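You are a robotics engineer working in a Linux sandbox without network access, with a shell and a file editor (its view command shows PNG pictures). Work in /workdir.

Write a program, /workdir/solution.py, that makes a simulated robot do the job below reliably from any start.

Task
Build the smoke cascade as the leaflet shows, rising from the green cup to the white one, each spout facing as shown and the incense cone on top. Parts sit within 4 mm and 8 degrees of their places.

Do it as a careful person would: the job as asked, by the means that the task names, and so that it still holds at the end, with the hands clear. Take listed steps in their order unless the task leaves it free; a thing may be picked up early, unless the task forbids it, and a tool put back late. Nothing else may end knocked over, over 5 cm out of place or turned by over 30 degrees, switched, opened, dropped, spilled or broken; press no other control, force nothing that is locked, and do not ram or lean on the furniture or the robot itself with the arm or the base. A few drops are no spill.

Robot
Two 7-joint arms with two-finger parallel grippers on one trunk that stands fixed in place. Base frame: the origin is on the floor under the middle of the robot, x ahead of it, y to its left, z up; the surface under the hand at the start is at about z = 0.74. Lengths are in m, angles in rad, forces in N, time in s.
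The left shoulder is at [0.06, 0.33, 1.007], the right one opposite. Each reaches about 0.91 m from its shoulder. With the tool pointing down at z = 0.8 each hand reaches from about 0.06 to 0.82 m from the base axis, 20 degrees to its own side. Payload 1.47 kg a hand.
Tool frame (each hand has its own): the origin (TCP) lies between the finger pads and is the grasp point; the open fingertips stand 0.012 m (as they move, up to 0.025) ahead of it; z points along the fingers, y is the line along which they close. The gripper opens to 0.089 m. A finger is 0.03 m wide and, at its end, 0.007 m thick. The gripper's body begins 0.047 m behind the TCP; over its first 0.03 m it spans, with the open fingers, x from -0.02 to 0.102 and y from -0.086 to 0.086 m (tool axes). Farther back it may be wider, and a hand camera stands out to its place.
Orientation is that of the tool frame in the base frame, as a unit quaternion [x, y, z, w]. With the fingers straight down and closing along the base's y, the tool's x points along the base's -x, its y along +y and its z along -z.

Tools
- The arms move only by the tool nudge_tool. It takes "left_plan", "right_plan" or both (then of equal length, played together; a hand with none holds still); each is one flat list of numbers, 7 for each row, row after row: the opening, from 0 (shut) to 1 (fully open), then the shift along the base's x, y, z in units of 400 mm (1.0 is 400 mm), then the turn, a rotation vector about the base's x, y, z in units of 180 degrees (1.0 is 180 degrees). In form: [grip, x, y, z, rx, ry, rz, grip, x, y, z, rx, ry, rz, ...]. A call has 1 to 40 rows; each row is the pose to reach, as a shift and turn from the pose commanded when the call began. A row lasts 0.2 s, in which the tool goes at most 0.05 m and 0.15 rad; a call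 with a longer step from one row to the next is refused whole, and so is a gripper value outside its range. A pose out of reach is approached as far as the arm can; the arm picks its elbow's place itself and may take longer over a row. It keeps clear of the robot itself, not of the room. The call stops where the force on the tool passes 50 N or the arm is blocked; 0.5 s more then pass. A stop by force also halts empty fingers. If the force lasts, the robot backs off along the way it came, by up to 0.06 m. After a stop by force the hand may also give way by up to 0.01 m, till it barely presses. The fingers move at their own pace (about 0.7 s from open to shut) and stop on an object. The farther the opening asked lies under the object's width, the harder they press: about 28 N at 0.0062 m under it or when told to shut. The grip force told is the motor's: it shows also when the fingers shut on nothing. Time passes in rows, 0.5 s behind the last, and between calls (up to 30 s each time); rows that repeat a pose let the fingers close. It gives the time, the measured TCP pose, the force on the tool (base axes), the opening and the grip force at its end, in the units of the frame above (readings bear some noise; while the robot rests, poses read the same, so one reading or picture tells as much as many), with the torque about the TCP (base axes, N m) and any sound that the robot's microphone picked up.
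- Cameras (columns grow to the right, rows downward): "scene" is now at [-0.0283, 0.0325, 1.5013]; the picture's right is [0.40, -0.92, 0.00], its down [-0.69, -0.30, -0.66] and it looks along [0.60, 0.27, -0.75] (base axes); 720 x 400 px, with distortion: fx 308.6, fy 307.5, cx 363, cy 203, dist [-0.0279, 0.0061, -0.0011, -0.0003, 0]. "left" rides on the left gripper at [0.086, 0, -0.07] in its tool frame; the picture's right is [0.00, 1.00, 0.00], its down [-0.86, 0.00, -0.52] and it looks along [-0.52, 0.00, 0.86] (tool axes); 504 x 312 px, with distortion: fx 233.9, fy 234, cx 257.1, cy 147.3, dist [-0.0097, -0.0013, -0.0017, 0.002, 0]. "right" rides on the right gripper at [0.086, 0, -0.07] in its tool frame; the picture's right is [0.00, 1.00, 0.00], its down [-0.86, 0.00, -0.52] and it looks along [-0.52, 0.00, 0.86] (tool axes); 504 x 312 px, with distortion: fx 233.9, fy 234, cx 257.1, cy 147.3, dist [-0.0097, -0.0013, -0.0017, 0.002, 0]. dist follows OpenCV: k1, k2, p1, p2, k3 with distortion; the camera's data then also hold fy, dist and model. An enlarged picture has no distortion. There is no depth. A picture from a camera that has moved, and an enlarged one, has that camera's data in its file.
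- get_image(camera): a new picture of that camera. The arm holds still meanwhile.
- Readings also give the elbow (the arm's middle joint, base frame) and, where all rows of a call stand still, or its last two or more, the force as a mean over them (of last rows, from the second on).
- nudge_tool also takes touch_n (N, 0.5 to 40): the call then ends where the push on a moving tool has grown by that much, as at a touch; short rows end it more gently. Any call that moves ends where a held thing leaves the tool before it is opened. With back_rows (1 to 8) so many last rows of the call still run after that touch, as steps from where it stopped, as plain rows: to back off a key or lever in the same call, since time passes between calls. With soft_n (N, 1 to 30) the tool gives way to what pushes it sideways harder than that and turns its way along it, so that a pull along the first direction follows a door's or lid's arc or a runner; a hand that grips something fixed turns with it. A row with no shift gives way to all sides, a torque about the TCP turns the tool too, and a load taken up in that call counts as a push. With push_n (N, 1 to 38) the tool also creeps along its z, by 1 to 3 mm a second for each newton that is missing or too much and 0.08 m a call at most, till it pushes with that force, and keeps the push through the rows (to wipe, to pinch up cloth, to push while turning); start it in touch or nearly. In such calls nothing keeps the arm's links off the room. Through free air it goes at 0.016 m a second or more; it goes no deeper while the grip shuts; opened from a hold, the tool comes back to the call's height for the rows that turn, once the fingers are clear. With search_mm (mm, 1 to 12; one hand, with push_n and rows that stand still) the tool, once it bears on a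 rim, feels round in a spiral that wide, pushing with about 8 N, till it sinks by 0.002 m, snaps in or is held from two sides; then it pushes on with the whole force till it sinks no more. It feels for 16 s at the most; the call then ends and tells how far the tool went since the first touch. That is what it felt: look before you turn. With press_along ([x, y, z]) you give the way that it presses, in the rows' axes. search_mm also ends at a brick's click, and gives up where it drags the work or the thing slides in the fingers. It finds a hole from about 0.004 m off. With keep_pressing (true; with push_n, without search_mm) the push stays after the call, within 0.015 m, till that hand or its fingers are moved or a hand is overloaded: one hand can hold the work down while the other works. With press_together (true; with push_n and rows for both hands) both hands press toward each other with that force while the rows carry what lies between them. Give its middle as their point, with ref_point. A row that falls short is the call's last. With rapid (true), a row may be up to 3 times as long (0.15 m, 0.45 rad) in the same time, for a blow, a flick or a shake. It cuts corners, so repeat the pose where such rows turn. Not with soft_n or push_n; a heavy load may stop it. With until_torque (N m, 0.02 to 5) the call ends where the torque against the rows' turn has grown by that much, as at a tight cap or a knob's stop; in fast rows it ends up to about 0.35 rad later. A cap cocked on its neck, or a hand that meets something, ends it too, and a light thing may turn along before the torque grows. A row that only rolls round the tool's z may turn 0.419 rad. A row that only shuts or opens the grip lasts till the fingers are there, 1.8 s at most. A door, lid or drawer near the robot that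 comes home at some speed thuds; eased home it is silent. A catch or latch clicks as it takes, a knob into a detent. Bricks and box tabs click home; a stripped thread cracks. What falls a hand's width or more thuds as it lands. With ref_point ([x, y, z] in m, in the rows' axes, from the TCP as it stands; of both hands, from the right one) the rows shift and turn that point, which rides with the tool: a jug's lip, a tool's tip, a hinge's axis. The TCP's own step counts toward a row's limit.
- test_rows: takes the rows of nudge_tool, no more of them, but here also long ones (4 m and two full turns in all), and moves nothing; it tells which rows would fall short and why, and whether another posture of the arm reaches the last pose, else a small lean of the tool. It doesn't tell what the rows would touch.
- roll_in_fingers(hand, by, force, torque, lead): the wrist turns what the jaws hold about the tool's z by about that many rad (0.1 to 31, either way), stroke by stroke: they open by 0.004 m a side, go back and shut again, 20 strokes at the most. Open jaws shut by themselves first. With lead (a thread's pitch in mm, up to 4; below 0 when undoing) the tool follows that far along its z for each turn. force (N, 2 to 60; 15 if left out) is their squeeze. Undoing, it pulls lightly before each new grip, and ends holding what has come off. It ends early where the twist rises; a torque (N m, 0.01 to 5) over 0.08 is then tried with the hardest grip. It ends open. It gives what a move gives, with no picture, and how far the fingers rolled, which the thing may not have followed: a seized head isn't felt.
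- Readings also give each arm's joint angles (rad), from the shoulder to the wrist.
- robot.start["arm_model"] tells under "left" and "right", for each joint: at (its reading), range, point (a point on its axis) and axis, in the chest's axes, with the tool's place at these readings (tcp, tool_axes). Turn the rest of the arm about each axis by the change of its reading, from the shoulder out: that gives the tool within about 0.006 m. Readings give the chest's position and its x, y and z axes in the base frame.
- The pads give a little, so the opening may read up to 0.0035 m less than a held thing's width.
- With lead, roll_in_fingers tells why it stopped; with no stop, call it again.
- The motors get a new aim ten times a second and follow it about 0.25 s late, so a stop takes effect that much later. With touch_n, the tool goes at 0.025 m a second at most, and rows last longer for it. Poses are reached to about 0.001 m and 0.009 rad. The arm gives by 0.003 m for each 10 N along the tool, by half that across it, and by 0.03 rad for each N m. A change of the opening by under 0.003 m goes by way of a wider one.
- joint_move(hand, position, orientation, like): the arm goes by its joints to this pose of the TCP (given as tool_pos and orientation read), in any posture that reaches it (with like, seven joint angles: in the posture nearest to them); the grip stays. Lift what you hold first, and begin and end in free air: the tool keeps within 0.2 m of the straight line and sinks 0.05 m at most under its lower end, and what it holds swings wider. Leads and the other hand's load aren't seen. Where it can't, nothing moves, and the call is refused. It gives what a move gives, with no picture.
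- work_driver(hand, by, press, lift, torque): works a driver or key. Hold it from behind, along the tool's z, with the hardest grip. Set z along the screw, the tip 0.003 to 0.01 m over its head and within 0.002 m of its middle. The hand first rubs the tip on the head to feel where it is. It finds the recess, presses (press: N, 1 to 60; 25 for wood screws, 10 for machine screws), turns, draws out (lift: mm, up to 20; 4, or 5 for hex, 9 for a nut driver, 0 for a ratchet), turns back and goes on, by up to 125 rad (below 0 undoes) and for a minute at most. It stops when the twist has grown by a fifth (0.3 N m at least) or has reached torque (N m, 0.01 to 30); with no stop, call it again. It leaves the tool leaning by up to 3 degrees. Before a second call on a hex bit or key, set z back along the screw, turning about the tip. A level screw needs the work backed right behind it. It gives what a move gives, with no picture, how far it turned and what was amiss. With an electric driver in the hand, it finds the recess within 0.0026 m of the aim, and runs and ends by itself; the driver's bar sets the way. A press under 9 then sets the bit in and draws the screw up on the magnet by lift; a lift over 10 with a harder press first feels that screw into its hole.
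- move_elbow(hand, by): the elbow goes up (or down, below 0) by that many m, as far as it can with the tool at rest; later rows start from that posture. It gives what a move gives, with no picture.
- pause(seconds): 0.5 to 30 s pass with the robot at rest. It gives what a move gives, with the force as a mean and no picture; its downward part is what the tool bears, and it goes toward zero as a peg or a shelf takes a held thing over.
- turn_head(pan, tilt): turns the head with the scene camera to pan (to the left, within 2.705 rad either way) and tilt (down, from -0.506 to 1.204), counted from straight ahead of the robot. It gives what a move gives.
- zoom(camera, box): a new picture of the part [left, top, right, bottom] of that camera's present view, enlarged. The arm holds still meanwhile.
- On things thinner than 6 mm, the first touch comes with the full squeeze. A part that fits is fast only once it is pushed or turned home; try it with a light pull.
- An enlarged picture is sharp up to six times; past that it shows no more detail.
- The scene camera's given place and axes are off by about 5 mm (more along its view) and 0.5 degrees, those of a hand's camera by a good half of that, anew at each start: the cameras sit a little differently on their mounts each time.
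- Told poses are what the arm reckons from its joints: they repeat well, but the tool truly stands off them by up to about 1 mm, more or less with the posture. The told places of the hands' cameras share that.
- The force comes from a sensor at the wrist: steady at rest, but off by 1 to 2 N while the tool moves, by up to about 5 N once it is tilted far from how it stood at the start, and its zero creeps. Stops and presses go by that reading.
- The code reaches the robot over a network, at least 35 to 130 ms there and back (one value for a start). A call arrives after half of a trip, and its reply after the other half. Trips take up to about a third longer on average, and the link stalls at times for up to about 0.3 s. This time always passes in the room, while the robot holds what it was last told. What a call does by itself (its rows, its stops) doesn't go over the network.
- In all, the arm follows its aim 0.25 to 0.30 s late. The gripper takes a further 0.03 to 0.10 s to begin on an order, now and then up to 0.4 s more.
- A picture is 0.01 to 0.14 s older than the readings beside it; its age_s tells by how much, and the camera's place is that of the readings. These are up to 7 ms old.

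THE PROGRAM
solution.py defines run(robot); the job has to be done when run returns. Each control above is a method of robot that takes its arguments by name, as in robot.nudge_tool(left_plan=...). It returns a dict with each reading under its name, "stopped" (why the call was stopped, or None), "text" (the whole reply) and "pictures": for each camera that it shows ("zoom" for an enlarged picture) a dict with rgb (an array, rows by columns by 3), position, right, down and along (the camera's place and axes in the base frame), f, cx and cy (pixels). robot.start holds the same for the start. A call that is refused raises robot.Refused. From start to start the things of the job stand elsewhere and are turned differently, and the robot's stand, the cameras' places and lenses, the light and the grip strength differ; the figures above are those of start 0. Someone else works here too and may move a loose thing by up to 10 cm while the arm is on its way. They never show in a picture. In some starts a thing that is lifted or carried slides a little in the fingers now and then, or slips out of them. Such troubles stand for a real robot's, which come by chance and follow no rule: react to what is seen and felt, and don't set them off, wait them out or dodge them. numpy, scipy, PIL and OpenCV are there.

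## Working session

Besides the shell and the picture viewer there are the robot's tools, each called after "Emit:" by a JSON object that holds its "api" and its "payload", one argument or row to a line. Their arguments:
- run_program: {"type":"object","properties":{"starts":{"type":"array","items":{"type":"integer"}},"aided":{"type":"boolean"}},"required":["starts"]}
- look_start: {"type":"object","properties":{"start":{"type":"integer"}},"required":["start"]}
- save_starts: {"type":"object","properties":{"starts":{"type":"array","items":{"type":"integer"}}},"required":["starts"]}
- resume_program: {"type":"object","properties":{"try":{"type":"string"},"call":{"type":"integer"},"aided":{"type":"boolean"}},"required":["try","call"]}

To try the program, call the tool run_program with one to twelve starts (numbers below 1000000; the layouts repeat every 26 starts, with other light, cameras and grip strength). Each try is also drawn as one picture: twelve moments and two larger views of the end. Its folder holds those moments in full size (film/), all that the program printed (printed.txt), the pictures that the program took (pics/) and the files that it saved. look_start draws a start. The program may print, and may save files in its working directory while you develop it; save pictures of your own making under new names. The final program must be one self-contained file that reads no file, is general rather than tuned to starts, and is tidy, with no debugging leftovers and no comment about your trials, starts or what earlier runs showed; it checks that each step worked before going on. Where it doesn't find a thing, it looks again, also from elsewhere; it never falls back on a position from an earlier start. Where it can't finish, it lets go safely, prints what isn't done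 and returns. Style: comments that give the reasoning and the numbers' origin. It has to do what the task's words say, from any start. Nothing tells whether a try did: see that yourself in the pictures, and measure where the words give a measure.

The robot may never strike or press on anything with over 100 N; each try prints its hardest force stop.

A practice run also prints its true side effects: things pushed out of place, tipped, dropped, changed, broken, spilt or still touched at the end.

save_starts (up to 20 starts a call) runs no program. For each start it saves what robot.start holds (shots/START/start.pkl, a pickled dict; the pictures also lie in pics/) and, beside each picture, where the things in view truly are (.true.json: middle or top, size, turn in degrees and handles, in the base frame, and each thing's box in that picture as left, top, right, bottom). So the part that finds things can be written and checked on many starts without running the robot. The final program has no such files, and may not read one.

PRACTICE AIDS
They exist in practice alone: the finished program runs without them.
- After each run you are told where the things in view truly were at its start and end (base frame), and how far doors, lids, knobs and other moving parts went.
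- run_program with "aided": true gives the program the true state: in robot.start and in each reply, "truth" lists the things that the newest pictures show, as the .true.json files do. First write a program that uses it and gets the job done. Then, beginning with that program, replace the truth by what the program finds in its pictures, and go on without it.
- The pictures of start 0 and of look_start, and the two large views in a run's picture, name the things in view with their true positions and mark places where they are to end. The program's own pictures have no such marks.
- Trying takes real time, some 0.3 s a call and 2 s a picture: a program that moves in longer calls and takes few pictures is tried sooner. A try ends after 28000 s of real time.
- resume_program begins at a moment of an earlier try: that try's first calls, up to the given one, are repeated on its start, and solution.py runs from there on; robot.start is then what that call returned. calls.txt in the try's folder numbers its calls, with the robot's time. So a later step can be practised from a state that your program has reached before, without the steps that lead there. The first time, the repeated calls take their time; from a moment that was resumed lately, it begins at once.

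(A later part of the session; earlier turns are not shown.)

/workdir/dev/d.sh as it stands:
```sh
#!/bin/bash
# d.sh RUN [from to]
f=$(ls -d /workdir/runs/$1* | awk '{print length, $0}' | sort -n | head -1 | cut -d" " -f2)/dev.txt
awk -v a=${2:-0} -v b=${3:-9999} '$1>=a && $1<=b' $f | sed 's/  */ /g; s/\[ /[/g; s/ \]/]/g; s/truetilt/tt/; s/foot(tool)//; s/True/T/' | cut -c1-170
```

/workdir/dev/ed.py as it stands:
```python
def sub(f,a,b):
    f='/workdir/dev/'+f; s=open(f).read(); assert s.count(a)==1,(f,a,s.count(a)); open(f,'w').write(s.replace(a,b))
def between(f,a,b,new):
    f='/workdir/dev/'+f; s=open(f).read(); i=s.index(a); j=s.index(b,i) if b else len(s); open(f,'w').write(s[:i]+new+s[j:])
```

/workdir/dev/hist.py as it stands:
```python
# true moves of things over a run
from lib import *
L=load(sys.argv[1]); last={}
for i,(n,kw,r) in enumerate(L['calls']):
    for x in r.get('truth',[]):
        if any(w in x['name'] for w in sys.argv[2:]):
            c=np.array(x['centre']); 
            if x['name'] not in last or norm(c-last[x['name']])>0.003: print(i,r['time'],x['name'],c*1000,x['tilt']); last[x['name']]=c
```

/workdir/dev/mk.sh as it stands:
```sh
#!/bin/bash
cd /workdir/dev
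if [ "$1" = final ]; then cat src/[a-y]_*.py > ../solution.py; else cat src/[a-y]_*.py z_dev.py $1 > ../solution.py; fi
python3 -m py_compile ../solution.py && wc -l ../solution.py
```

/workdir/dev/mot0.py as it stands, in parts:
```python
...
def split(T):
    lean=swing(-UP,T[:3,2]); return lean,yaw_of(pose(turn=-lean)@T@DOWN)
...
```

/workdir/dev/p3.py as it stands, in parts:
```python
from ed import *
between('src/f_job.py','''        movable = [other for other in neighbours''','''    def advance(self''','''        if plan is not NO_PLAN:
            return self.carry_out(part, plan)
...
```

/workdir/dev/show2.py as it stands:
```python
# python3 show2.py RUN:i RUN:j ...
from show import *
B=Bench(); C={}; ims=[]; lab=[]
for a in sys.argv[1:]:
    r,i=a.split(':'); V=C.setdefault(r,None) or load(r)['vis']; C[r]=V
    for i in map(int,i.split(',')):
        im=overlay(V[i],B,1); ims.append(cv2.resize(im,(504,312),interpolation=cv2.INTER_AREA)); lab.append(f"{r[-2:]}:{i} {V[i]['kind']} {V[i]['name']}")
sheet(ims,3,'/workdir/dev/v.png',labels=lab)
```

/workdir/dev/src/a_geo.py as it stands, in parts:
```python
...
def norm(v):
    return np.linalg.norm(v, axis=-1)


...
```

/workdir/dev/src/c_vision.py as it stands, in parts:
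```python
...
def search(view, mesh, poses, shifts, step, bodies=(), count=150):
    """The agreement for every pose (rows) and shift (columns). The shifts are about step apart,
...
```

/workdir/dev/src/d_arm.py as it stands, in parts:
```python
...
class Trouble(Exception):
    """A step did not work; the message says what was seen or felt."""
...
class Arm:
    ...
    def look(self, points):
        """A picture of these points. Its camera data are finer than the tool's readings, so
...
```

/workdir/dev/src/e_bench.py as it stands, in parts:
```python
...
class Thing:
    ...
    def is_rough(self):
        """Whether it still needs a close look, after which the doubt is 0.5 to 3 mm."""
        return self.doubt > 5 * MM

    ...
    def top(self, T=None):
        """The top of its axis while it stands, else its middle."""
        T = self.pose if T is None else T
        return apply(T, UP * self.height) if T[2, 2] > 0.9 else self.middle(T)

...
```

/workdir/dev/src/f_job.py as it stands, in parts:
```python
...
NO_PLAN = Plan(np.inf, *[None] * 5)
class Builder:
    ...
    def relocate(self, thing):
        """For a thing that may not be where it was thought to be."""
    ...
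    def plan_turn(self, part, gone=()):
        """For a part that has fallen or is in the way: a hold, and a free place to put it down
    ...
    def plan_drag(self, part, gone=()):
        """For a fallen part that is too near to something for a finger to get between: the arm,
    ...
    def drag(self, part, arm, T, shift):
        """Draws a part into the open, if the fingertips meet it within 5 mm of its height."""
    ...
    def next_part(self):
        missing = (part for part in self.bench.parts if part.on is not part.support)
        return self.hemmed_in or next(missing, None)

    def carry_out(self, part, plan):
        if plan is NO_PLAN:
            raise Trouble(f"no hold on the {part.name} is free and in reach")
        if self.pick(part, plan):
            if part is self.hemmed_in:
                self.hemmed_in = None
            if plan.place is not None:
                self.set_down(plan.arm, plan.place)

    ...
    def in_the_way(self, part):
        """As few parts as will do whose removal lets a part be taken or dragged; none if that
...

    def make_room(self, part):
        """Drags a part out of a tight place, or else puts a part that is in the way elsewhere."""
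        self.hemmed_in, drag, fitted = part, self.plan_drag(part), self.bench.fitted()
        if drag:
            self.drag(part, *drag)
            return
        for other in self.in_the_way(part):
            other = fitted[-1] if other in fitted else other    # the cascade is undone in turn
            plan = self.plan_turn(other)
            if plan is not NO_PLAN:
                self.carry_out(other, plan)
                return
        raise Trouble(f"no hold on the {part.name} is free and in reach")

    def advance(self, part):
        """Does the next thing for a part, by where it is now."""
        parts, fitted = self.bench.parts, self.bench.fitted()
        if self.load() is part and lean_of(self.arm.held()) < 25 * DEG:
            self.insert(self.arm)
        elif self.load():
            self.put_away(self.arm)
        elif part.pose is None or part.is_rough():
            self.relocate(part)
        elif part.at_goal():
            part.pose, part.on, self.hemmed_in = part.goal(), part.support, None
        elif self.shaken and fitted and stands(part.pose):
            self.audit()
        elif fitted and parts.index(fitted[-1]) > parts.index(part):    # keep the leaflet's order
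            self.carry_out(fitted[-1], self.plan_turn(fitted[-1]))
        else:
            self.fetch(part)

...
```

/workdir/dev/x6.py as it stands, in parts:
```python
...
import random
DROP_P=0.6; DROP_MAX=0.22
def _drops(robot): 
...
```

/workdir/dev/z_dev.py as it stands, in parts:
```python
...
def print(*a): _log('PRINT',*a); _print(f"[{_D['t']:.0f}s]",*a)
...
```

```bash
cd /workdir/dev; python3 - <<'E'
from ed import *
between('src/f_job.py','''    def make_room(self, part):''','''    def advance''','''    def make_room(self, part):
        """Drags a part out of a tight place, or else clears away what is in the way."""
        self.hemmed_in, drag = part, self.plan_drag(part)
        if drag:
            self.drag(part, *drag)
        else:
            self.clear_away(self.in_the_way(part))

    def clear_away(self, parts):
        """Puts the first of these parts that has a free hold elsewhere, unless it first needs a
        close look. The cascade is undone from its top."""
        fitted = self.bench.fitted()
        for part in (fitted[-1] if part in fitted else part for part in parts):
            if part.is_rough():
                self.relocate(part)
                return
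            plan = self.plan_turn(part)
            if plan is not NO_PLAN:
                self.carry_out(part, plan)
                return
        raise Trouble(f"no room can be made to get at the {self.next_part().name}")

''')
sub('src/f_job.py','''            self.carry_out(fitted[-1], self.plan_turn(fitted[-1]))
''','''            self.clear_away(fitted)
''')
sub('src/f_job.py','''        if plan is NO_PLAN:
            raise Trouble(f"no hold on the {part.name} is free and in reach")
        if self.pick''','''        if self.pick''')
sub('src/f_job.py','''            self.clear_away(fitted)
''','''            self.clear_away(fitted[-1:])
''')
E
sed -i 's/^DROP_P=0.6/DROP_P=0.4/; s/^SEED=5/SEED=11/' x6.py; ./mk.sh x6.py; awk 'length>100' src/*.py
```

```text
2253 ../solution.py
```

Emit:
{"api": "run_program", "payload": {
  "starts": [51,52,54,55,57,58],
  "aided": true
}}

```text
start 51: the program ran to its end; ended at 662 s after 427 calls; force stops 0; side effects: none; picture: runs/042_start51/film.png
truly, at the start (base frame, m): black basin middle [0.589, 0.069, 0.753], turned -89.0 degrees; shortest stem middle [0.645, 0.285, 0.773], turned -86.0 degrees; green spouted cup middle [0.617, -0.126, 0.756], turned 43.0 degrees; short stem middle [0.638, 0.377, 0.785], turned -86.0 degrees; yellow spouted cup middle [0.449, -0.138, 0.756], turned -63.0 degrees; long stem middle [0.649, 0.239, 0.797], turned -86.0 degrees; blue spouted cup middle [0.467, -0.28, 0.756], turned 37.0 degrees; longest stem middle [0.642, 0.331, 0.809], turned -86.0 degrees; white spouted cup middle [0.551, 0.301, 0.756], turned 135.0 degrees; brass cone collar middle [0.382, 0.083, 0.753], turned 121.0 degrees; incense cone middle [0.521, -0.073, 0.758], turned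 -158.0 degrees; raw paste bar middle [0.449, 0.895, 0.746], turned -90.0 degrees; raw paste bar middle [0.496, 0.895, 0.746], turned -90.0 degrees; wooden punch middle [0.545, 0.895, 0.756], turned -90.0 degrees; raw paste bar middle [0.402, 0.895, 0.746], turned -90.0 degrees; raw paste bar middle [0.355, 0.895, 0.746], turned -90.0 degrees
truly, at the end (base frame, m): black basin middle [0.589, 0.069, 0.753], turned -89.0 degrees; shortest stem middle [0.572, 0.025, 0.773], turned -89.0 degrees; green spouted cup middle [0.566, 0.025, 0.803], turned -179.0 degrees; short stem middle [0.571, 0.069, 0.785], turned -89.0 degrees; yellow spouted cup middle [0.571, 0.062, 0.827], turned -89.0 degrees; long stem middle [0.615, 0.07, 0.797], turned 1.0 degrees; blue spouted cup middle [0.609, 0.07, 0.851], turned -179.0 degrees; longest stem middle [0.614, 0.114, 0.809], turned -89.0 degrees; white spouted cup middle [0.614, 0.108, 0.875], turned -88.0 degrees; brass cone collar middle [0.614, 0.113, 0.89], turned 143.0 degrees; incense cone middle [0.615, 0.114, 0.916], turned -133.0 degrees
[662s] The smoke cascade is built.

start 52: the program ran to its end; ended at 1793 s after 875 calls; force stops 0; side effects: none; picture: runs/042_start52/film.png
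truly, at the start (base frame, m): black basin middle [0.582, 0.11, 0.753], turned -92.0 degrees; shortest stem middle [0.599, 0.296, 0.773], turned -105.0 degrees; green spouted cup middle [0.565, -0.131, 0.756], turned 117.0 degrees; short stem middle [0.623, 0.385, 0.785], turned -105.0 degrees; yellow spouted cup middle [0.446, 0.295, 0.756], turned -80.0 degrees; long stem middle [0.587, 0.252, 0.797], turned -105.0 degrees; blue spouted cup middle [0.419, 0.118, 0.756], turned 107.0 degrees; longest stem middle [0.611, 0.341, 0.809], turned -105.0 degrees; white spouted cup middle [0.497, 0.437, 0.756], turned -11.0 degrees; brass cone collar middle [0.772, -0.237, 0.753], turned 175.0 degrees; incense cone middle [0.539, -0.019, 0.758], turned 172.0 degrees; stem holder middle [0.605, 0.319, 0.752], turned -105.0 degrees; leaflet middle [0.8, 0.086, 0.873], turned -86.0 degrees
truly, at the end (base frame, m): black basin middle [0.582, 0.11, 0.753], turned -92.0 degrees; shortest stem middle [0.562, 0.067, 0.773], turned -92.0 degrees; green spouted cup middle [0.556, 0.067, 0.803], turned 178.0 degrees; short stem middle [0.564, 0.11, 0.785], turned 178.0 degrees; yellow spouted cup middle [0.564, 0.104, 0.827], turned -92.0 degrees; long stem middle [0.608, 0.109, 0.797], turned 178.0 degrees; blue spouted cup middle [0.602, 0.109, 0.851], turned 178.0 degrees; longest stem middle [0.61, 0.153, 0.809], turned -92.0 degrees; white spouted cup middle [0.609, 0.147, 0.875], turned -92.0 degrees; brass cone collar middle [0.61, 0.153, 0.89], turned -120.0 degrees; incense cone middle [0.549, 0.06, 0.82], turned 142.0 degrees
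[811s] Trying again: the incense cone is not to be seen.
[959s] Trying again: the incense cone is not to be seen.
[1150s] Trying again: the incense cone is not to be seen.
[1302s] Trying again: the incense cone is not to be seen.
[1438s] Trying again: the incense cone is not to be seen.
[1599s] Trying again: the incense cone is not to be seen.
[1787s] Stopped: the incense cone is not to be seen.
[1793s] Not fitted: incense cone.

start 54: the program ran to its end; ended at 790 s after 479 calls; force stops 0; side effects: none; picture: runs/042_start54/film.png
truly, at the start (base frame, m): black basin middle [0.673, -0.003, 0.753], turned -168.0 degrees; shortest stem middle [0.734, 0.214, 0.773], turned -58.0 degrees; green spouted cup middle [0.611, -0.187, 0.756], turned -101.0 degrees; short stem middle [0.685, 0.293, 0.785], turned -58.0 degrees; yellow spouted cup middle [0.553, 0.23, 0.756], turned 165.0 degrees; long stem middle [0.758, 0.175, 0.797], turned -58.0 degrees; blue spouted cup middle [0.513, -0.295, 0.756], turned 1.0 degrees; longest stem middle [0.709, 0.254, 0.809], turned -58.0 degrees; white spouted cup middle [0.485, 0.025, 0.756], turned -123.0 degrees; brass cone collar middle [0.501, -0.174, 0.753], turned 120.0 degrees; incense cone middle [0.732, -0.158, 0.758], turned -73.0 degrees; raw paste bar middle [0.455, 0.845, 0.746], turned -90.0 degrees; raw paste bar middle [0.502, 0.845, 0.746], turned -90.0 degrees; raw paste bar middle [0.549, 0.845, 0.746], turned -90.0 degrees; raw paste bar middle [0.596, 0.845, 0.746], turned -90.0 degrees; wooden punch middle [0.645, 0.845, 0.756], turned -90.0 degrees
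truly, at the end (base frame, m): black basin middle [0.673, -0.003, 0.753], turned -168.0 degrees; shortest stem middle [0.626, 0.006, 0.773], turned -78.0 degrees; green spouted cup middle [0.626, 0.012, 0.803], turned 102.0 degrees; short stem middle [0.669, 0.015, 0.785], turned 12.0 degrees; yellow spouted cup middle [0.663, 0.014, 0.827], turned -168.0 degrees; long stem middle [0.678, -0.028, 0.797], turned -168.0 degrees; blue spouted cup middle [0.677, -0.022, 0.851], turned 102.0 degrees; longest stem middle [0.722, -0.019, 0.809], turned -78.0 degrees; white spouted cup middle [0.716, -0.02, 0.875], turned -168.0 degrees; brass cone collar middle [0.722, -0.019, 0.89], turned 74.0 degrees; incense cone middle [0.722, -0.019, 0.916], turned -38.0 degrees
[569s] Trying again: the collar has slipped out of the fingers.
[688s] Trying again: the collar has slipped out of the fingers.
[790s] The smoke cascade is built.

start 55: the program ran to its end; ended at 793 s after 494 calls; force stops 0; side effects: none; picture: runs/042_start55/film.png
truly, at the start (base frame, m): black basin middle [0.601, 0.014, 0.753], turned -90.0 degrees; shortest stem middle [0.638, 0.227, 0.773], turned -91.0 degrees; green spouted cup middle [0.463, -0.358, 0.756], turned 118.0 degrees; short stem middle [0.639, 0.319, 0.785], turned -91.0 degrees; yellow spouted cup middle [0.544, 0.318, 0.756], turned 152.0 degrees; long stem middle [0.637, 0.181, 0.797], turned -91.0 degrees; blue spouted cup middle [0.454, -0.08, 0.756], turned 10.0 degrees; longest stem middle [0.639, 0.273, 0.809], turned -91.0 degrees; white spouted cup middle [0.444, 0.273, 0.756], turned -47.0 degrees; brass cone collar middle [0.552, -0.132, 0.753], turned -26.0 degrees; incense cone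 middle [0.505, -0.283, 0.758], turned -10.0 degrees; stem holder middle [0.638, 0.25, 0.752], turned -91.0 degrees; leaflet middle [0.802, -0.069, 0.873], turned -89.0 degrees
truly, at the end (base frame, m): black basin middle [0.562, -0.015, 0.753], turned -90.0 degrees; shortest stem middle [0.545, -0.06, 0.773], turned -180.0 degrees; green spouted cup middle [0.538, -0.06, 0.803], turned -180.0 degrees; short stem middle [0.544, -0.016, 0.785], turned 90.0 degrees; yellow spouted cup middle [0.545, -0.022, 0.827], turned -90.0 degrees; long stem middle [0.588, -0.015, 0.797], turned 0.0 degrees; blue spouted cup middle [0.582, -0.015, 0.851], turned -180.0 degrees; longest stem middle [0.588, 0.028, 0.809], turned -1.0 degrees; white spouted cup middle [0.589, 0.022, 0.875], turned -92.0 degrees; brass cone collar middle [0.589, 0.028, 0.89], turned -7.0 degrees; incense cone middle [0.589, 0.028, 0.916], turned 9.0 degrees
[793s] The smoke cascade is built.

start 57: the program ran to its end; ended at 1270 s after 696 calls; force stops 0; side effects: none; picture: runs/042_start57/film.png
truly, at the start (base frame, m): black basin middle [0.61, -0.031, 0.753], turned 32.0 degrees; shortest stem middle [0.694, 0.264, 0.773], turned -97.0 degrees; green spouted cup middle [0.616, -0.234, 0.756], turned -12.0 degrees; short stem middle [0.705, 0.355, 0.785], turned -97.0 degrees; yellow spouted cup middle [0.588, 0.342, 0.756], turned 157.0 degrees; long stem middle [0.688, 0.218, 0.797], turned -97.0 degrees; blue spouted cup middle [0.522, -0.197, 0.756], turned 15.0 degrees; longest stem middle [0.7, 0.309, 0.809], turned -97.0 degrees; white spouted cup middle [0.507, 0.221, 0.756], turned -67.0 degrees; brass cone collar middle [0.611, 0.17, 0.753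], turned 38.0 degrees; incense cone middle [0.577, -0.301, 0.758], turned -8.0 degrees; raw paste bar middle [0.452, 0.845, 0.746], turned -90.0 degrees; raw paste bar middle [0.499, 0.845, 0.746], turned -90.0 degrees; raw paste bar middle [0.405, 0.845, 0.746], turned -90.0 degrees; raw paste bar middle [0.546, 0.845, 0.746], turned -90.0 degrees; wooden punch middle [0.595, 0.845, 0.756], turned -90.0 degrees
truly, at the end (base frame, m): 
[195s] Trying again: the shortest stem is not seen in its place.
[445s] Trying again: the shortest stem is not to be seen.
[600s] Trying again: the shortest stem is not to be seen.
[742s] Trying again: the shortest stem is not to be seen.
[855s] Trying again: the shortest stem is not to be seen.
[998s] Trying again: the shortest stem is not to be seen.
[1253s] Stopped: the shortest stem does not go home.
[1270s] Not fitted: shortest stem, green cup, short stem, yellow cup, long stem, blue cup, longest stem, white cup, co

start 58: the program ran to its end; ended at 788 s after 481 calls; force stops 0; side effects: none; picture: runs/042_start58/film.png
truly, at the start (base frame, m): black basin middle [0.549, 0.076, 0.753], turned -85.0 degrees; shortest stem middle [0.645, 0.277, 0.773], turned -90.0 degrees; green spouted cup middle [0.582, -0.078, 0.756], turned -105.0 degrees; short stem middle [0.645, 0.369, 0.785], turned -90.0 degrees; yellow spouted cup middle [0.628, 0.465, 0.756], turned -154.0 degrees; long stem middle [0.645, 0.231, 0.797], turned -90.0 degrees; blue spouted cup middle [0.402, 0.079, 0.756], turned -102.0 degrees; longest stem middle [0.645, 0.323, 0.809], turned -90.0 degrees; white spouted cup middle [0.552, 0.283, 0.756], turned -73.0 degrees; brass cone collar middle [0.802, -0.2,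 0.753], turned 4.0 degrees; incense cone middle [0.47, -0.196, 0.758], turned 32.0 degrees; stem holder middle [0.645, 0.3, 0.752], turned -90.0 degrees; leaflet middle [0.786, 0.099, 0.873], turned -91.0 degrees
truly, at the end (base frame, m): black basin middle [0.549, 0.076, 0.753], turned -85.0 degrees; shortest stem middle [0.535, 0.031, 0.773], turned -85.0 degrees; green spouted cup middle [0.529, 0.031, 0.803], turned -174.0 degrees; short stem middle [0.531, 0.075, 0.785], turned 6.0 degrees; yellow spouted cup middle [0.532, 0.069, 0.827], turned -85.0 degrees; long stem middle [0.575, 0.079, 0.797], turned -175.0 degrees; blue spouted cup middle [0.569, 0.078, 0.851], turned -175.0 degrees; longest stem middle [0.571, 0.123, 0.809], turned 6.0 degrees; white spouted cup middle [0.572, 0.116, 0.875], turned -85.0 degrees; brass cone collar middle [0.571, 0.122, 0.89], turned 103.0 degrees; incense cone middle [0.572, 0.122, 0.916], turned 59.0 degrees
[788s] The smoke cascade is built.
```

```bash
cd /workdir/dev; ./d.sh 042_start57 40 215 | cut -c1-150;  python3 hist.py 042_start57 "shortest stem" | head -30
```

```text
 42.3 #31 v6 track basin T m0.80 sh1.00 d[-3.5 -5.3] 0.5 err [-0.4 0.1 1.] -0.0 tt 0
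 54.9 #35 v7 track leaflet T m0.82 sh0.43 d[-5.8 -5.7] 0.1 
 56.9 #37 v8 track stem holder T m0.89 sh0.85 d[-7.9 -4.3] 0.5 err [1.3 -1.4 0.] -0.1 tt 0
 56.9 #37 v9 track collar T m0.79 sh1.00 d[-6.3 -4.6] -0.0 err [1.9 -1.4 0.6] 0.0 tt 0
 56.9 #37 PLAN shortest stem left c1.7 w12 tilt0 post[84. 1.6] 0.4s
 67.9 #41 v10 track shortest stem T m0.48 sh0.58 d[-0.9 1.8] 0.1 err [0.5 0.6 0.] 0.0 tt 0
 72.1 #43 lower 25.0 left -0.4 F[-0.4, 0.2, 0.1] side[-0.4 -0.7]
 82.0 #49 DROP shortest stem at [642.9 160.6 821.4] basin 194.42855288942755
 82.0 #49 PRINT Trying again: dropped.
 82.0 #49 STATE
 84.1 #51 v11 find shortest stem T 1.3s lean90 err [0.9 1.5 1.4] 1.1 tt 90
 87.5 #53 v12 track stem holder T m0.89 sh0.38 d[0.1 0.3] -0.0 err [0.5 0.7 0.] -0.0 tt 0
 93.6 #55 v13 track stem holder T m0.88 sh0.34 d[-0.6 -2.5] 0.1 err [-0.1 -1.8 0.] 0.1 tt 0
 93.6 #55 v14 pin shortest stem T 3.0s lean89 up3.1 err [0.4 0.4 3.5] 0.1 tt 90 106:0.64 91:0.75 90:0.60 78:0.62 47:0.37 101:0.61 91:0.75 100:0.36 3:0
 93.6 #55 PLAN shortest stem NONE 0.6s
 93.6 #55 PLAN drag shortest stem left [-21.2 21.2 0.]
 106.5 #59 lower 30.0 left 8.1 F[0.0, 0.2, 0.3] touch side[-0.8 0.3]
 113.6 #65 v16 find shortest stem T 1.1s lean90 err [0.4 0.1 2.4] 14.2 tt 90
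 116.6 #67 v17 track stem holder T m0.94 sh0.16 d[1.4 0.2] -0.0 err [1.3 -1.6 0.] 0.1 tt 0
 120.8 #69 v18 track stem holder T m0.87 sh0.19 d[-2.4 0.4] 0.1 err [-1.1 -1.2 0.] 0.2 tt 0
 120.8 #69 v19 pin shortest stem T 2.5s lean90 up0.0 err [0.1 0.1 0.] 12.3 tt 90 90:0.71 90:0.71 90:0.72 83:0.54 90:0.72 88:0.69 88:0.69 88:0.67 90:0.
 125.5 #71 v21 track yellow cup T m0.84 sh1.00 d[-9.3 -3.8] 2.6 err [-0.1 -0.9 0.2] 0.7 tt 0
 125.5 #71 PLAN shortest stem left c7.4 w12 tilt-48 post[145.9 -1.8] -> [520. 80.] tilt42 lean0 0.4s
 135.1 #77 lower 25.0 left 0.5 F[-0.2, -1.6, -2.8] side[0.3 0.2]
 147.2 #83 lower 30.0 left 12.5 F[0.4, 1.9, 3.1] touch side[-0.2 0.6]
 153.7 #88 v22 track shortest stem T m0.89 sh1.00 d[-0.5 -0.3] -0.0 
 153.7 #88 PLAN shortest stem right c0.5 w12 tilt0 post[107.9 -0.3] 0.0s
 164.8 #93 v23 track shortest stem T m0.88 sh1.00 d[0.4 -0.2] -0.2 
 168.4 #95 lower 25.0 left 0.3 F[-0.3, 0.0, 0.0] side[-0.4 0.6]
 175.1 #100 v24 grip shortest stem w12.0 m0.72 [-0.1 -0.3 0.3] [-0. -0.1 -0.1] err [-1.1 -0.7 -0.1] 0.1 tt 179
 175.1 #100 v25 track basin T m0.73 sh0.40 d[1.2 -0.3] 0.3 err [0.8 -0.2 1.] 0.2 tt 0
 190.6 #115 ease left -0.5 side[-1.7 0.] 19 16 16/3 16/5 16/4 15/3 12 9 7 4 1 -0/2 -0/5
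 191.6 #117 v26 grip shortest stem w12.0 m0.61 [0. 0.1 -0.1] [-0.2 0.1 0.3] err [-1.1 -0.3 -0.2] -0.1 tt 180
 194.7 #120 v27 track basin T m0.68 sh0.31 d[-0.2 0.3] -0.1 
 194.7 #120 v28 track shortest stem T m0.76 sh0.77 d[-2.9 -1.4] -0.5 
 194.7 #120 PRINT Trying again: the shortest stem is not seen in its place.
 194.7 #120 STATE
 197.6 #123 v29 track basin T m0.68 sh0.59 d[-1.1 -0.1] 0.1 
 201.8 #125 v30 track basin T m0.81 sh0.24 d[0.7 0.] -0.0 
 201.8 #125 v31 pin shortest stem False 4.3s lean12 up9.6 12:0.55 96:0.16 32:0.17 95:0.17 92:0.15 110:0.16 66:0.13 101:0.17 92:0.19
 206.9 #127 v33 track shortest stem False m0.42 sh0.88 d[-5.6 10.3] 0.3 
 211.1 #129 v34 track shortest stem False m0.44 sh0.75 d[-1.9 -14.3] -24.4 
 213.1 #131 v35 find shortest stem T 1.7s lean31 
0 1.9 shortest stem [694. 264. 773.] 0
44 75.3 shortest stem [694. 264. 801.] 1
45 77.5 shortest stem [634. 270. 826.] 1
46 79.3 shortest stem [649. 226. 746.] 90
60 109.5 shortest stem [635. 242. 746.] 90
78 138.1 shortest stem [634. 242. 773.] 90
79 140.3 shortest stem [634. 242. 824.] 90
80 143.8 shortest stem [520.  81. 833.] 180
81 145.0 shortest stem [520.  81. 782.] 180
82 147.2 shortest stem [520.  81. 765.] 180
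96 171.3 shortest stem [520.  81. 793.] 179
97 173.1 shortest stem [521.  80. 818.] 179
98 175.1 shortest stem [658. -23. 813.] 179
100 176.4 shortest stem [658. -21. 801.] 179
101 177.4 shortest stem [658. -21. 795.] 179
102 178.4 shortest stem [658. -21. 792.] 179
104 180.5 shortest stem [658. -21. 789.] 179
108 184.6 shortest stem [656. -23. 785.] 180
109 185.6 shortest stem [656. -23. 782.] 180
111 187.6 shortest stem [656. -23. 777.] 180
112 188.6 shortest stem [656. -23. 774.] 180
552 1120.8 shortest stem [656. -23. 802.] 179
553 1121.9 shortest stem [660. -21. 817.] 179
555 1123.2 shortest stem [659. -21. 803.] 178
556 1124.2 shortest stem [660. -21. 797.] 178
557 1125.2 shortest stem [660. -21. 794.] 178
558 1126.2 shortest stem [660. -21. 791.] 178
565 1133.3 shortest stem [659. -21. 796.] 178
566 1134.3 shortest stem [659. -21. 799.] 178
567 1135.5 shortest stem [660. -21. 817.] 180
```

```bash
cd /workdir/dev; python3 show2.py 042_start57:24,25,26,27,28,31,32,33,34; ./d.sh 042_start57 1100 1260 | grep -v 'find\|pin' | cut -c1-150 | head -40
```

```text
1101.4 #545 v243 track basin T m0.75 sh0.29 d[-0.5 -0.3] -0.1 
1101.4 #545 PLAN shortest stem right c0.5 w12 tilt0 post[55. -0.1] 0.0s
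1113.9 #549 v246 track shortest stem T m0.63 sh0.66 d[-3.1 4.5] 2.2 
1117.5 #551 lower 25.0 left -0.1 F[0.3, -0.4, 0.3] side[0.2 0.5]
1121.9 #555 v247 grip shortest stem w12.0 m0.72 [1.1 -0.1 -1.6] [-0. 1.5 -0.] err [-2.7 -2. -2.1] 0.0 tt 179
1121.9 #555 v248 track basin T m0.71 sh0.39 d[0.4 0.1] 0.6 err [0.4 -0.1 1.] 0.5 tt 0
1131.3 #564 ease left 15.6 side[-0.7 0.4] 19 16 16/3 16/3 16/3 16/3 16/3
1134.3 #567 ease left -0.4 side[-0. -0.2] -5 -2 0
1135.5 #569 v249 grip shortest stem w12.0 m0.71 [1. -0.1 -1.7] [-0.2 1.4 0.] err [-2.8 -1.5 -2.4] 0.5 tt 180
1135.5 #569 v250 track basin T m0.71 sh0.39 d[0. 0.] 0.1 err [0.4 -0.1 1.] 0.6 tt 0
1155.9 #589 ease left -2.3 side[-2.7 -0.1] 20 17 16/2 16/4 15/3 15/4 14/4 14/4 13/4 13/3 13/5 10 8 6 3 1 -2 -2/4
1156.9 #591 v251 grip shortest stem w12.0 m0.71 [5.6 0. -0.4] [-0. 8. -0.] err [-1. -0.8 -2.6] 0.5 tt 178
1167.2 #601 ease left -0.3 side[-0.6 0.] -22 -20 -17 -15 -12 -9 -7 -4 -2 0
1168.2 #603 v252 grip shortest stem w12.0 m0.71 [1. -0. -1.7] [0. 1.4 0.] err [-2.4 -2.1 -2.7] 0.4 tt 179
1168.2 #603 v253 track basin T m0.69 sh0.40 d[0.3 0.1] 0.0 err [0.7 0. 1.] 0.6 tt 0
1177.6 #612 ease left 15.2 side[-0.7 0.7] 18 15 15/4 15/4 15/4 15/3 15/3
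1181.6 #616 ease left -0.4 side[-0. -0.1] -6 -4 -2 0
1182.6 #618 v254 grip shortest stem w12.0 m0.73 [1.1 -0. -1.7] [-0. 1.5 -0.] err [-2.6 -2.3 -3.1] 0.0 tt 180
1182.6 #618 v255 track basin T m0.70 sh0.40 d[-0.3 -0.2] -0.0 err [0.4 -0.2 1.] 0.6 tt 0
1195.1 #630 ease left -2.7 side[-0.7 -0.9] 17 13 13/4 13/5 13/4 9 6 3 -0 -3/2
1209.5 #644 ease left -1.6 side[-0.8 -0.] -24 -22 -20 -18 -17 -14 -12 -10 -8 -6 -4 -2 -0 2
1210.5 #646 v256 grip shortest stem w12.0 m0.67 [1.9 -0. -1.7] [-0. 2.6 -0.1] err [-2.6 -1.9 -2.8] 0.6 tt 180
1210.5 #646 v257 track basin T m0.70 sh0.39 d[0. -0.] 0.0 err [0.5 -0.3 1.] 0.6 tt 0
1220.8 #656 ease left 15.3 side[-0.2 0.3] 19 17 15/3 15/5 15/4 15/5 15/4 15/4
1224.9 #660 ease left -1.3 side[-0.2 -0.1] -6 -3 -1 1
1225.9 #662 v258 grip shortest stem w12.0 m0.71 [1. -0. -1.7] [0. 1.4 0.] err [-2.2 -1.8 -2.3] 0.5 tt 179
1225.9 #662 v259 track basin T m0.69 sh0.39 d[0. 0.1] 0.0 err [0.5 -0.2 1.] 0.6 tt 0
1240.5 #676 ease left -2.7 side[-0.2 -0.3] 19 16 13 12/4 12/4 12/5 9/2 7 4 1 -1 -3/2
1253.4 #688 ease left -0.5 side[-1.4 -0.1] -23 -21 -19 -17/2 -15 -13 -11 -9 -6 -4 -1 0
1253.4 #688 PRINT Stopped: the shortest stem does not go home.
```

View /workdir/dev/v.png

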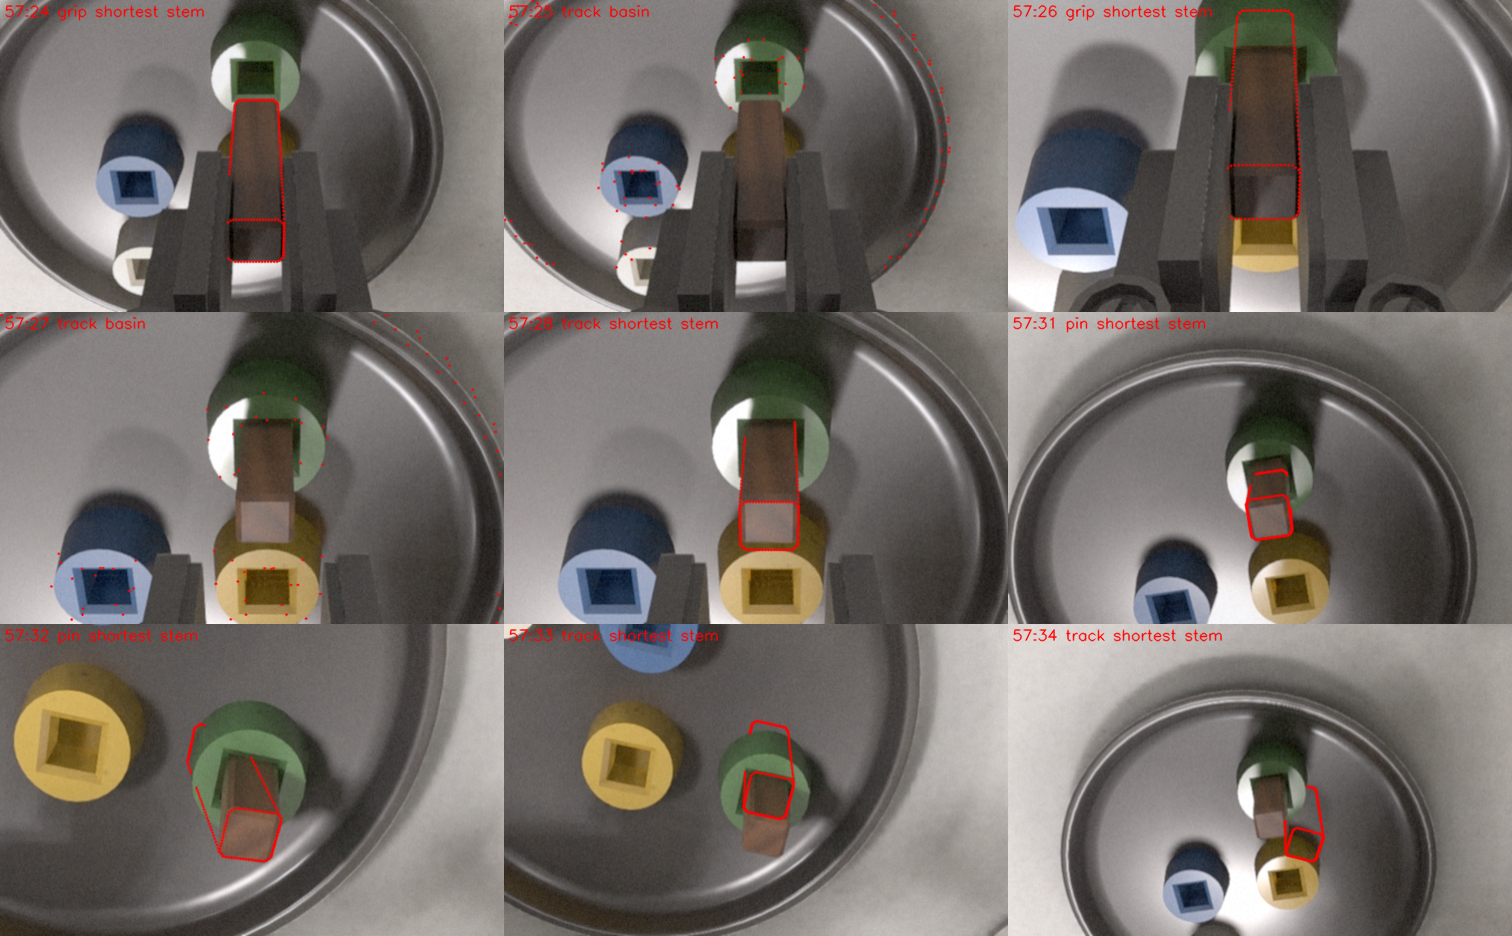

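```bash
cd /workdir/dev; cat show.py; cat > q8.py <<'E'
import re,glob,collections,numpy as np
S=collections.defaultdict(list)
for f in sorted(glob.glob('/workdir/runs/0[2-4]*/dev.txt')):
    if int(f.split('/')[3][:3])<24: continue
    L=open(f).read().split('\n')
    for i,l in enumerate(L):
        if ' ease left' in l and ' grip ' in L[i+1] and ' track ' in L[i+2] and ' track ' in L[i+3]:
            m=re.search(r'v(\d+) track (.*) (True|False) m([-\d.]+) sh([\d.]+) d\[(.*?)\] ([-\d.]+)',L[i+3]); d=np.linalg.norm([float(x) for x in m[6].split()])
            S[m[2]].append((round(d,1),float(m[4]),f.split('/')[3],m[1]))
for k,v in S.items():
    print(k,len(v),'d>2:',[x for x in v if x[0]>2.0],'m<0.5:',[x for x in v if x[1]<0.5])
E
python3 q8.py
```

```text
# python3 show.py RUN i j k ... : overlays of logged vision calls
from lib import *
def restore(d,B=None):
    B=B or Bench(); N={t.name:t for t in B.things}
    for n,(P,doubt,on) in d['state'].items(): N[n].pose,N[n].doubt,N[n].on=P,doubt,on and N[on]
    v=View(dict(rgb=cv2.imdecode(d['png'],1),f=d['f'],cx=d['c'][0],cy=d['c'][1]),d['T']); h=d['hand']
    if h:
        v.hand=[(finger_mesh(h['width'],True),h['aim'])]
        if h['load']: v.hand.append((N[h['load']].mesh,h['aim']@h['grip']))
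    return B,N,v
def overlay(d,B=None,k=1):
    B,N,v=restore(d,B); t=N[d['name']]; T=d.get('out')
    if T is None: return draw(v,[],k)
    return draw(v,[(t.mesh,T)],k,occ=v.hand[:1] if d['kind']=='grip' else B.blockers(v,t,T) if t.pose is not None else v.hand,count=250)
if __name__=='__main__':
    V=load(sys.argv[1])['vis']; idx=[j for a in sys.argv[2:] for j in (range(*map(int,a.split(':'))) if ':' in a else [int(a)])]; B=Bench()
    k=1.5 if len(idx)<=4 else 1
    ims=[overlay(V[i],B,k) for i in idx]; ims=[cv2.resize(i,(int(504*k),int(504*k*i.shape[0]/i.shape[1])),interpolation=cv2.INTER_AREA) if i.shape[1]>504*k+2 else i for i in ims]
    sheet(ims,2 if len(idx)<=4 else 3,'/workdir/dev/v.png',labels=[f"{i} {V[i]['kind']} {V[i]['name']}" for i in idx])
shortest stem 49 d>2: [(np.float64(2.2), 0.76, '028_start27', '29'), (np.float64(3.2), 0.76, '042_start57', '28'), (np.float64(2.4), 0.62, '042_start58', '16')] m<0.5: []
green cup 49 d>2: [] m<0.5: []
short stem 40 d>2: [] m<0.5: []
yellow cup 41 d>2: [(np.float64(2.5), 0.83, '035_start38', '41')] m<0.5: []
long stem 39 d>2: [(np.float64(17.3), 0.75, '028_start30', '90'), (np.float64(2.4), 0.61, '028_start30', '159')] m<0.5: []
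blue cup 35 d>2: [] m<0.5: []
longest stem 34 d>2: [] m<0.5: []
white cup 34 d>2: [] m<0.5: []
collar 34 d>2: [] m<0.5: []
incense cone 28 d>2: [] m<0.5: []
```

```bash
cd /workdir/dev; sed -n 40,220p src/c_vision.py
```

```text
    def __init__(self, picture, T):
        self.T, self.eye = T, T[:3, 3]
        self.f, self.centre = picture["f"], np.array([picture["cx"], picture["cy"]])
        self.rgb = picture["rgb"].astype(np.float32)
        self.soft = cv2.GaussianBlur(self.rgb, (0, 0), 0.7)     # less the grain of single pixels
        self.size = np.array(self.rgb.shape[1::-1])
        self.hand = []          # bodies: the fingers and what they hold
        self.fields = {}        # what field() has worked out, by blur
        self.grain = 1.0        # scales the contrast under which an edge counts as faint
        self.free = np.full(self.rgb.shape[:2], 1e3, np.float32)    # px from edges struck out

    def project(self, points):
        q = (points - self.eye) @ self.T[:3, :3]
        return q[..., :2] / np.maximum(q[..., 2:], 0.01) * self.f + self.centre

    def shows(self, points):
        uv = self.project(points)
        return ((uv > 3) & (uv < self.size - 4)).all(-1)

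    def scale(self, point):
        """Pixels to the metre at that point."""
        return self.f / max((point - self.eye) @ self.T[:3, 2], 0.05)

    def without(self, outlines, margin):
        """This view with all edges struck out that lie within margin of the outlines."""
        view, free = copy.copy(self), np.ones(self.free.shape, np.uint8)
        for points in outlines:
            for point in points[self.shows(points)]:
                centre = [int(x) for x in self.project(point).round()]
                cv2.circle(free, centre, round(margin * self.scale(point)), 0, -1)
        view.fields, view.free = {}, cv2.distanceTransform(free, cv2.DIST_L2, 3)
        return view

    def field(self, blur):
        """The direction of the colour edges at that blur (px), as cos and sin of twice the
        angle: near length 1 on an edge, whether faint or strong, near 0 on a plain surface."""
        blur = 1.3 ** round(np.log(max(blur, 0.8)) / np.log(1.3))   # few steps, to be used again
        if blur not in self.fields:
            image = cv2.GaussianBlur(self.rgb, (0, 0), blur)
            # So scaled, a slope reads as the step in grey levels across the edge.
            gx, gy = (cv2.Sobel(image, cv2.CV_32F, *d) * np.float32(0.3 * np.hypot(blur, 1))
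                      for d in ((1, 0), (0, 1)))
            xx, yy, xy = (gx * gx).mean(2), (gy * gy).mean(2), (gx * gy).mean(2)
            # A camera's grain is a few grey levels, and more where the picture is bright.
            faint = self.grain * (2.5 + 0.025 * image.mean(2))
            strength = (self.free > blur) / (xx + yy + faint ** 2)
            self.fields[blur] = np.dstack([xx - yy, 2 * xy]) * strength[..., None]
        return self.fields[blur]

    def colour(self, points):
        """The median colour at those points, as logarithms of red, green and blue."""
        points = points[self.shows(points)]
        if not len(points):
            return np.zeros(3)
        return np.log(np.median(sample(self.rgb, self.project(points)), 0) + 5)


def in_sight(eye, points, bodies):
    seen = np.ones(len(points), bool)
    for mesh, T in bodies:
        seen[seen] = ~mesh.hides(apply(inv(T), eye), apply(inv(T), points[seen]))
    return seen


def outline(view, mesh, T, bodies=(), count=400):
    """Of count points, evenly spread on the edges of a mesh at pose T, those that are in sight,
    and the edges' normals in the picture."""
    eye = apply(inv(T), view.eye)
    front = mesh.facing(eye)[mesh.sides]
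    drawn = (front[:, 0] != front[:, 1]) | (mesh.crease & front.any(1))
    ends = mesh.V[np.vstack([mesh.edges[drawn], mesh.lines])]
    along = np.diff(view.project(apply(T, ends)), axis=1)[:, 0]
    length = np.minimum(norm(along), 2000)      # px; an edge may run on behind the camera
    total = np.cumsum(length)
    marks = (np.arange(count) + 0.5) / count * total[-1]
    k = np.searchsorted(total, marks)
    share = ((total[k] - marks) / length[k])[:, None]
    own = ends[k, 0] * share + ends[k, 1] * (1 - share)
    points = apply(T, own)
    seen = ~mesh.hides(eye, own)
    seen[seen] = in_sight(view.eye, points[seen], bodies)
    return points[seen], unit(along[k[seen]])[:, ::-1] * [1, -1]


def agreement(view, points, normals, blur, shifts=NO_SHIFT):
    """How well the picture's edges run along an outline, for each shift of it: 1 if all of it
    lies on clear edges of its own direction, about 0 on a plain or evenly grained surface."""
    q = ((points - view.eye) @ view.T[:3, :3]).astype(np.float32)
    d = (shifts @ view.T[:3, :3]).astype(np.float32)
    scale = np.float32(view.f) / (q[:, 2] + d[:, 2:])
    uv = np.dstack([(q[:, k] + d[:, k:k + 1]) * scale + np.float32(view.centre[k]) for k in (0, 1)])
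    twice = np.stack([normals[:, 0] ** 2 - normals[:, 1] ** 2, 2 * normals.prod(1)], 1)
    # All directions get about the same say, so a stem's short ends count as much as its sides.
    weight = 1 / (1.1 + twice @ twice.mean(0))
    wanted = np.float32(twice.T * weight / weight.sum()).T.ravel()
    return sample(view.field(blur), uv).reshape(len(d), -1) @ wanted


def search(view, mesh, poses, shifts, step, bodies=(), count=150):
    """The agreement for every pose (rows) and shift (columns). The shifts are about step apart,
    so the edges are blurred to be felt from nearly half a step away."""
    scores = np.zeros((len(poses), len(shifts)))
    for row, T in zip(scores, poses):
        points, normals = outline(view, mesh, T, bodies, count)
        if len(points) > count / 15:
            blur = 0.4 * step * view.scale(points.mean(0))
            row[:] = agreement(view, points, normals, blur, shifts)
    return scores


def best_of(shots, poses, shifts, step):
    scores = sum(search(view, mesh, poses, shifts, step, bodies) for view, mesh, bodies in shots)
    i, j = np.unravel_index(scores.argmax(), scores.shape)
    return shifted(poses[i], shifts[j])


def nearest_edges(view, uv, normals, window):
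    """The offsets (px) along the normals to the nearest clear colour edges, and their weights."""
    s = np.arange(-window - 1, window + 1.01, 0.5)
    line = uv[:, None] + normals[:, None] * s[:, None]
    aside = normals[:, None, ::-1] * [1.5, -1.5]
    profile = sum(cv2.remap(view.soft, (line + k * aside).astype(np.float32), None, cv2.INTER_CUBIC,
                            borderMode=cv2.BORDER_REPLICATE) for k in (-1, 0, 1)) / 3
    slope = norm(profile[:, 2:] - profile[:, :-2]) / np.sqrt(3)     # grey levels a pixel
    left, middle, right, s = slope[:, :-2], slope[:, 1:-1], slope[:, 2:], s[2:-2]
    # A slope under 1.5 is grain. From 10 on it is plainly an edge, and the nearest such one wins.
    peak = (middle >= right) & (middle > left)
    merit = peak * np.minimum(middle, 10) * np.exp(-0.8 * (s / window) ** 2)
    at = np.arange(len(uv)), merit.argmax(1)
    a, b, c = left[at], middle[at], right[at]
    offset = s[at[1]] + np.clip(0.25 * (a - c) / (a - 2 * b + c - 1e-9), -0.5, 0.5)
    return offset, (merit[at] > 0) * (b > 1.5) * b * b / (b * b + 9)


def fit(shots, T, frame, slack, expected=None):
    """The pose near T that lays the outlines of the shots on the edges of their pictures. slack
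    says how far it may shift along and turn about the axes of frame, as standard deviations
    from the expected pose (T, unless given). Edges are sought in a narrowing window."""
    home = inv(frame) @ (T if expected is None else expected)
    axes, stiffness = frame[:3, :3].T, 1 / np.maximum(slack, 1e-6) ** 2
    for window in (1.5 * MM, 1.0 * MM, 0.7 * MM, 0.5 * MM, 0.5 * MM):
        rows = []
        for view, mesh, bodies in shots:
            points, normals = outline(view, mesh, T, bodies)
            inside = view.shows(points)
            points, normals = points[inside], normals[inside]
            if len(points) < 10:
                continue
            uv, width = view.project(points), max(2.0, window * view.scale(points.mean(0)))
            moves = list(axes) + [np.cross(axis, points - frame[:3, 3]) for axis in axes]
            slopes = [((view.project(points + 1e-6 * move) - uv) * normals).sum(1) * 1e6
                      for move in moves]
            edges = nearest_edges(view, uv, normals, width)
            rows.append(np.column_stack([*slopes, *edges, np.full(len(uv), width)]))
        if not rows:
            break
        rows = np.vstack(rows)
        J, (offset, weight, width) = rows[:, :6], rows[:, 6:].T
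        gone = inv(frame) @ T @ inv(home)
        gone = np.r_[gone[:3, 3], turn_between(np.eye(4), gone)]
        w = weight
        for _ in range(8):      # least squares; Cauchy's weights shed the edges of other things
            change = np.linalg.solve(J.T @ (J * w[:, None]) + np.diag(stiffness),
                                     J.T @ (w * offset) - stiffness * gone)
            w = weight / (1 + ((offset - J @ change) / (0.25 * width)) ** 2)
        T = frame @ pose(change[:3], change[3:]) @ inv(frame) @ T
    return T


def match(view, mesh, T, bodies=()):
    """The agreement to a quarter of a millimetre, and the share of the outline that shows."""
    whole = len(outline(view, mesh, T)[0])
    points, normals = outline(view, mesh, T, bodies)
    inside = view.shows(points)
    if inside.any():
        inside &= sample(view.free, view.project(points)) > 2
    if inside.sum() < 10:
        return 0.0, 0.0
    blur = 0.25 * MM * view.scale(points.mean(0))
    return agreement(view, points[inside], normals[inside], blur)[0], inside.sum() / whole
```

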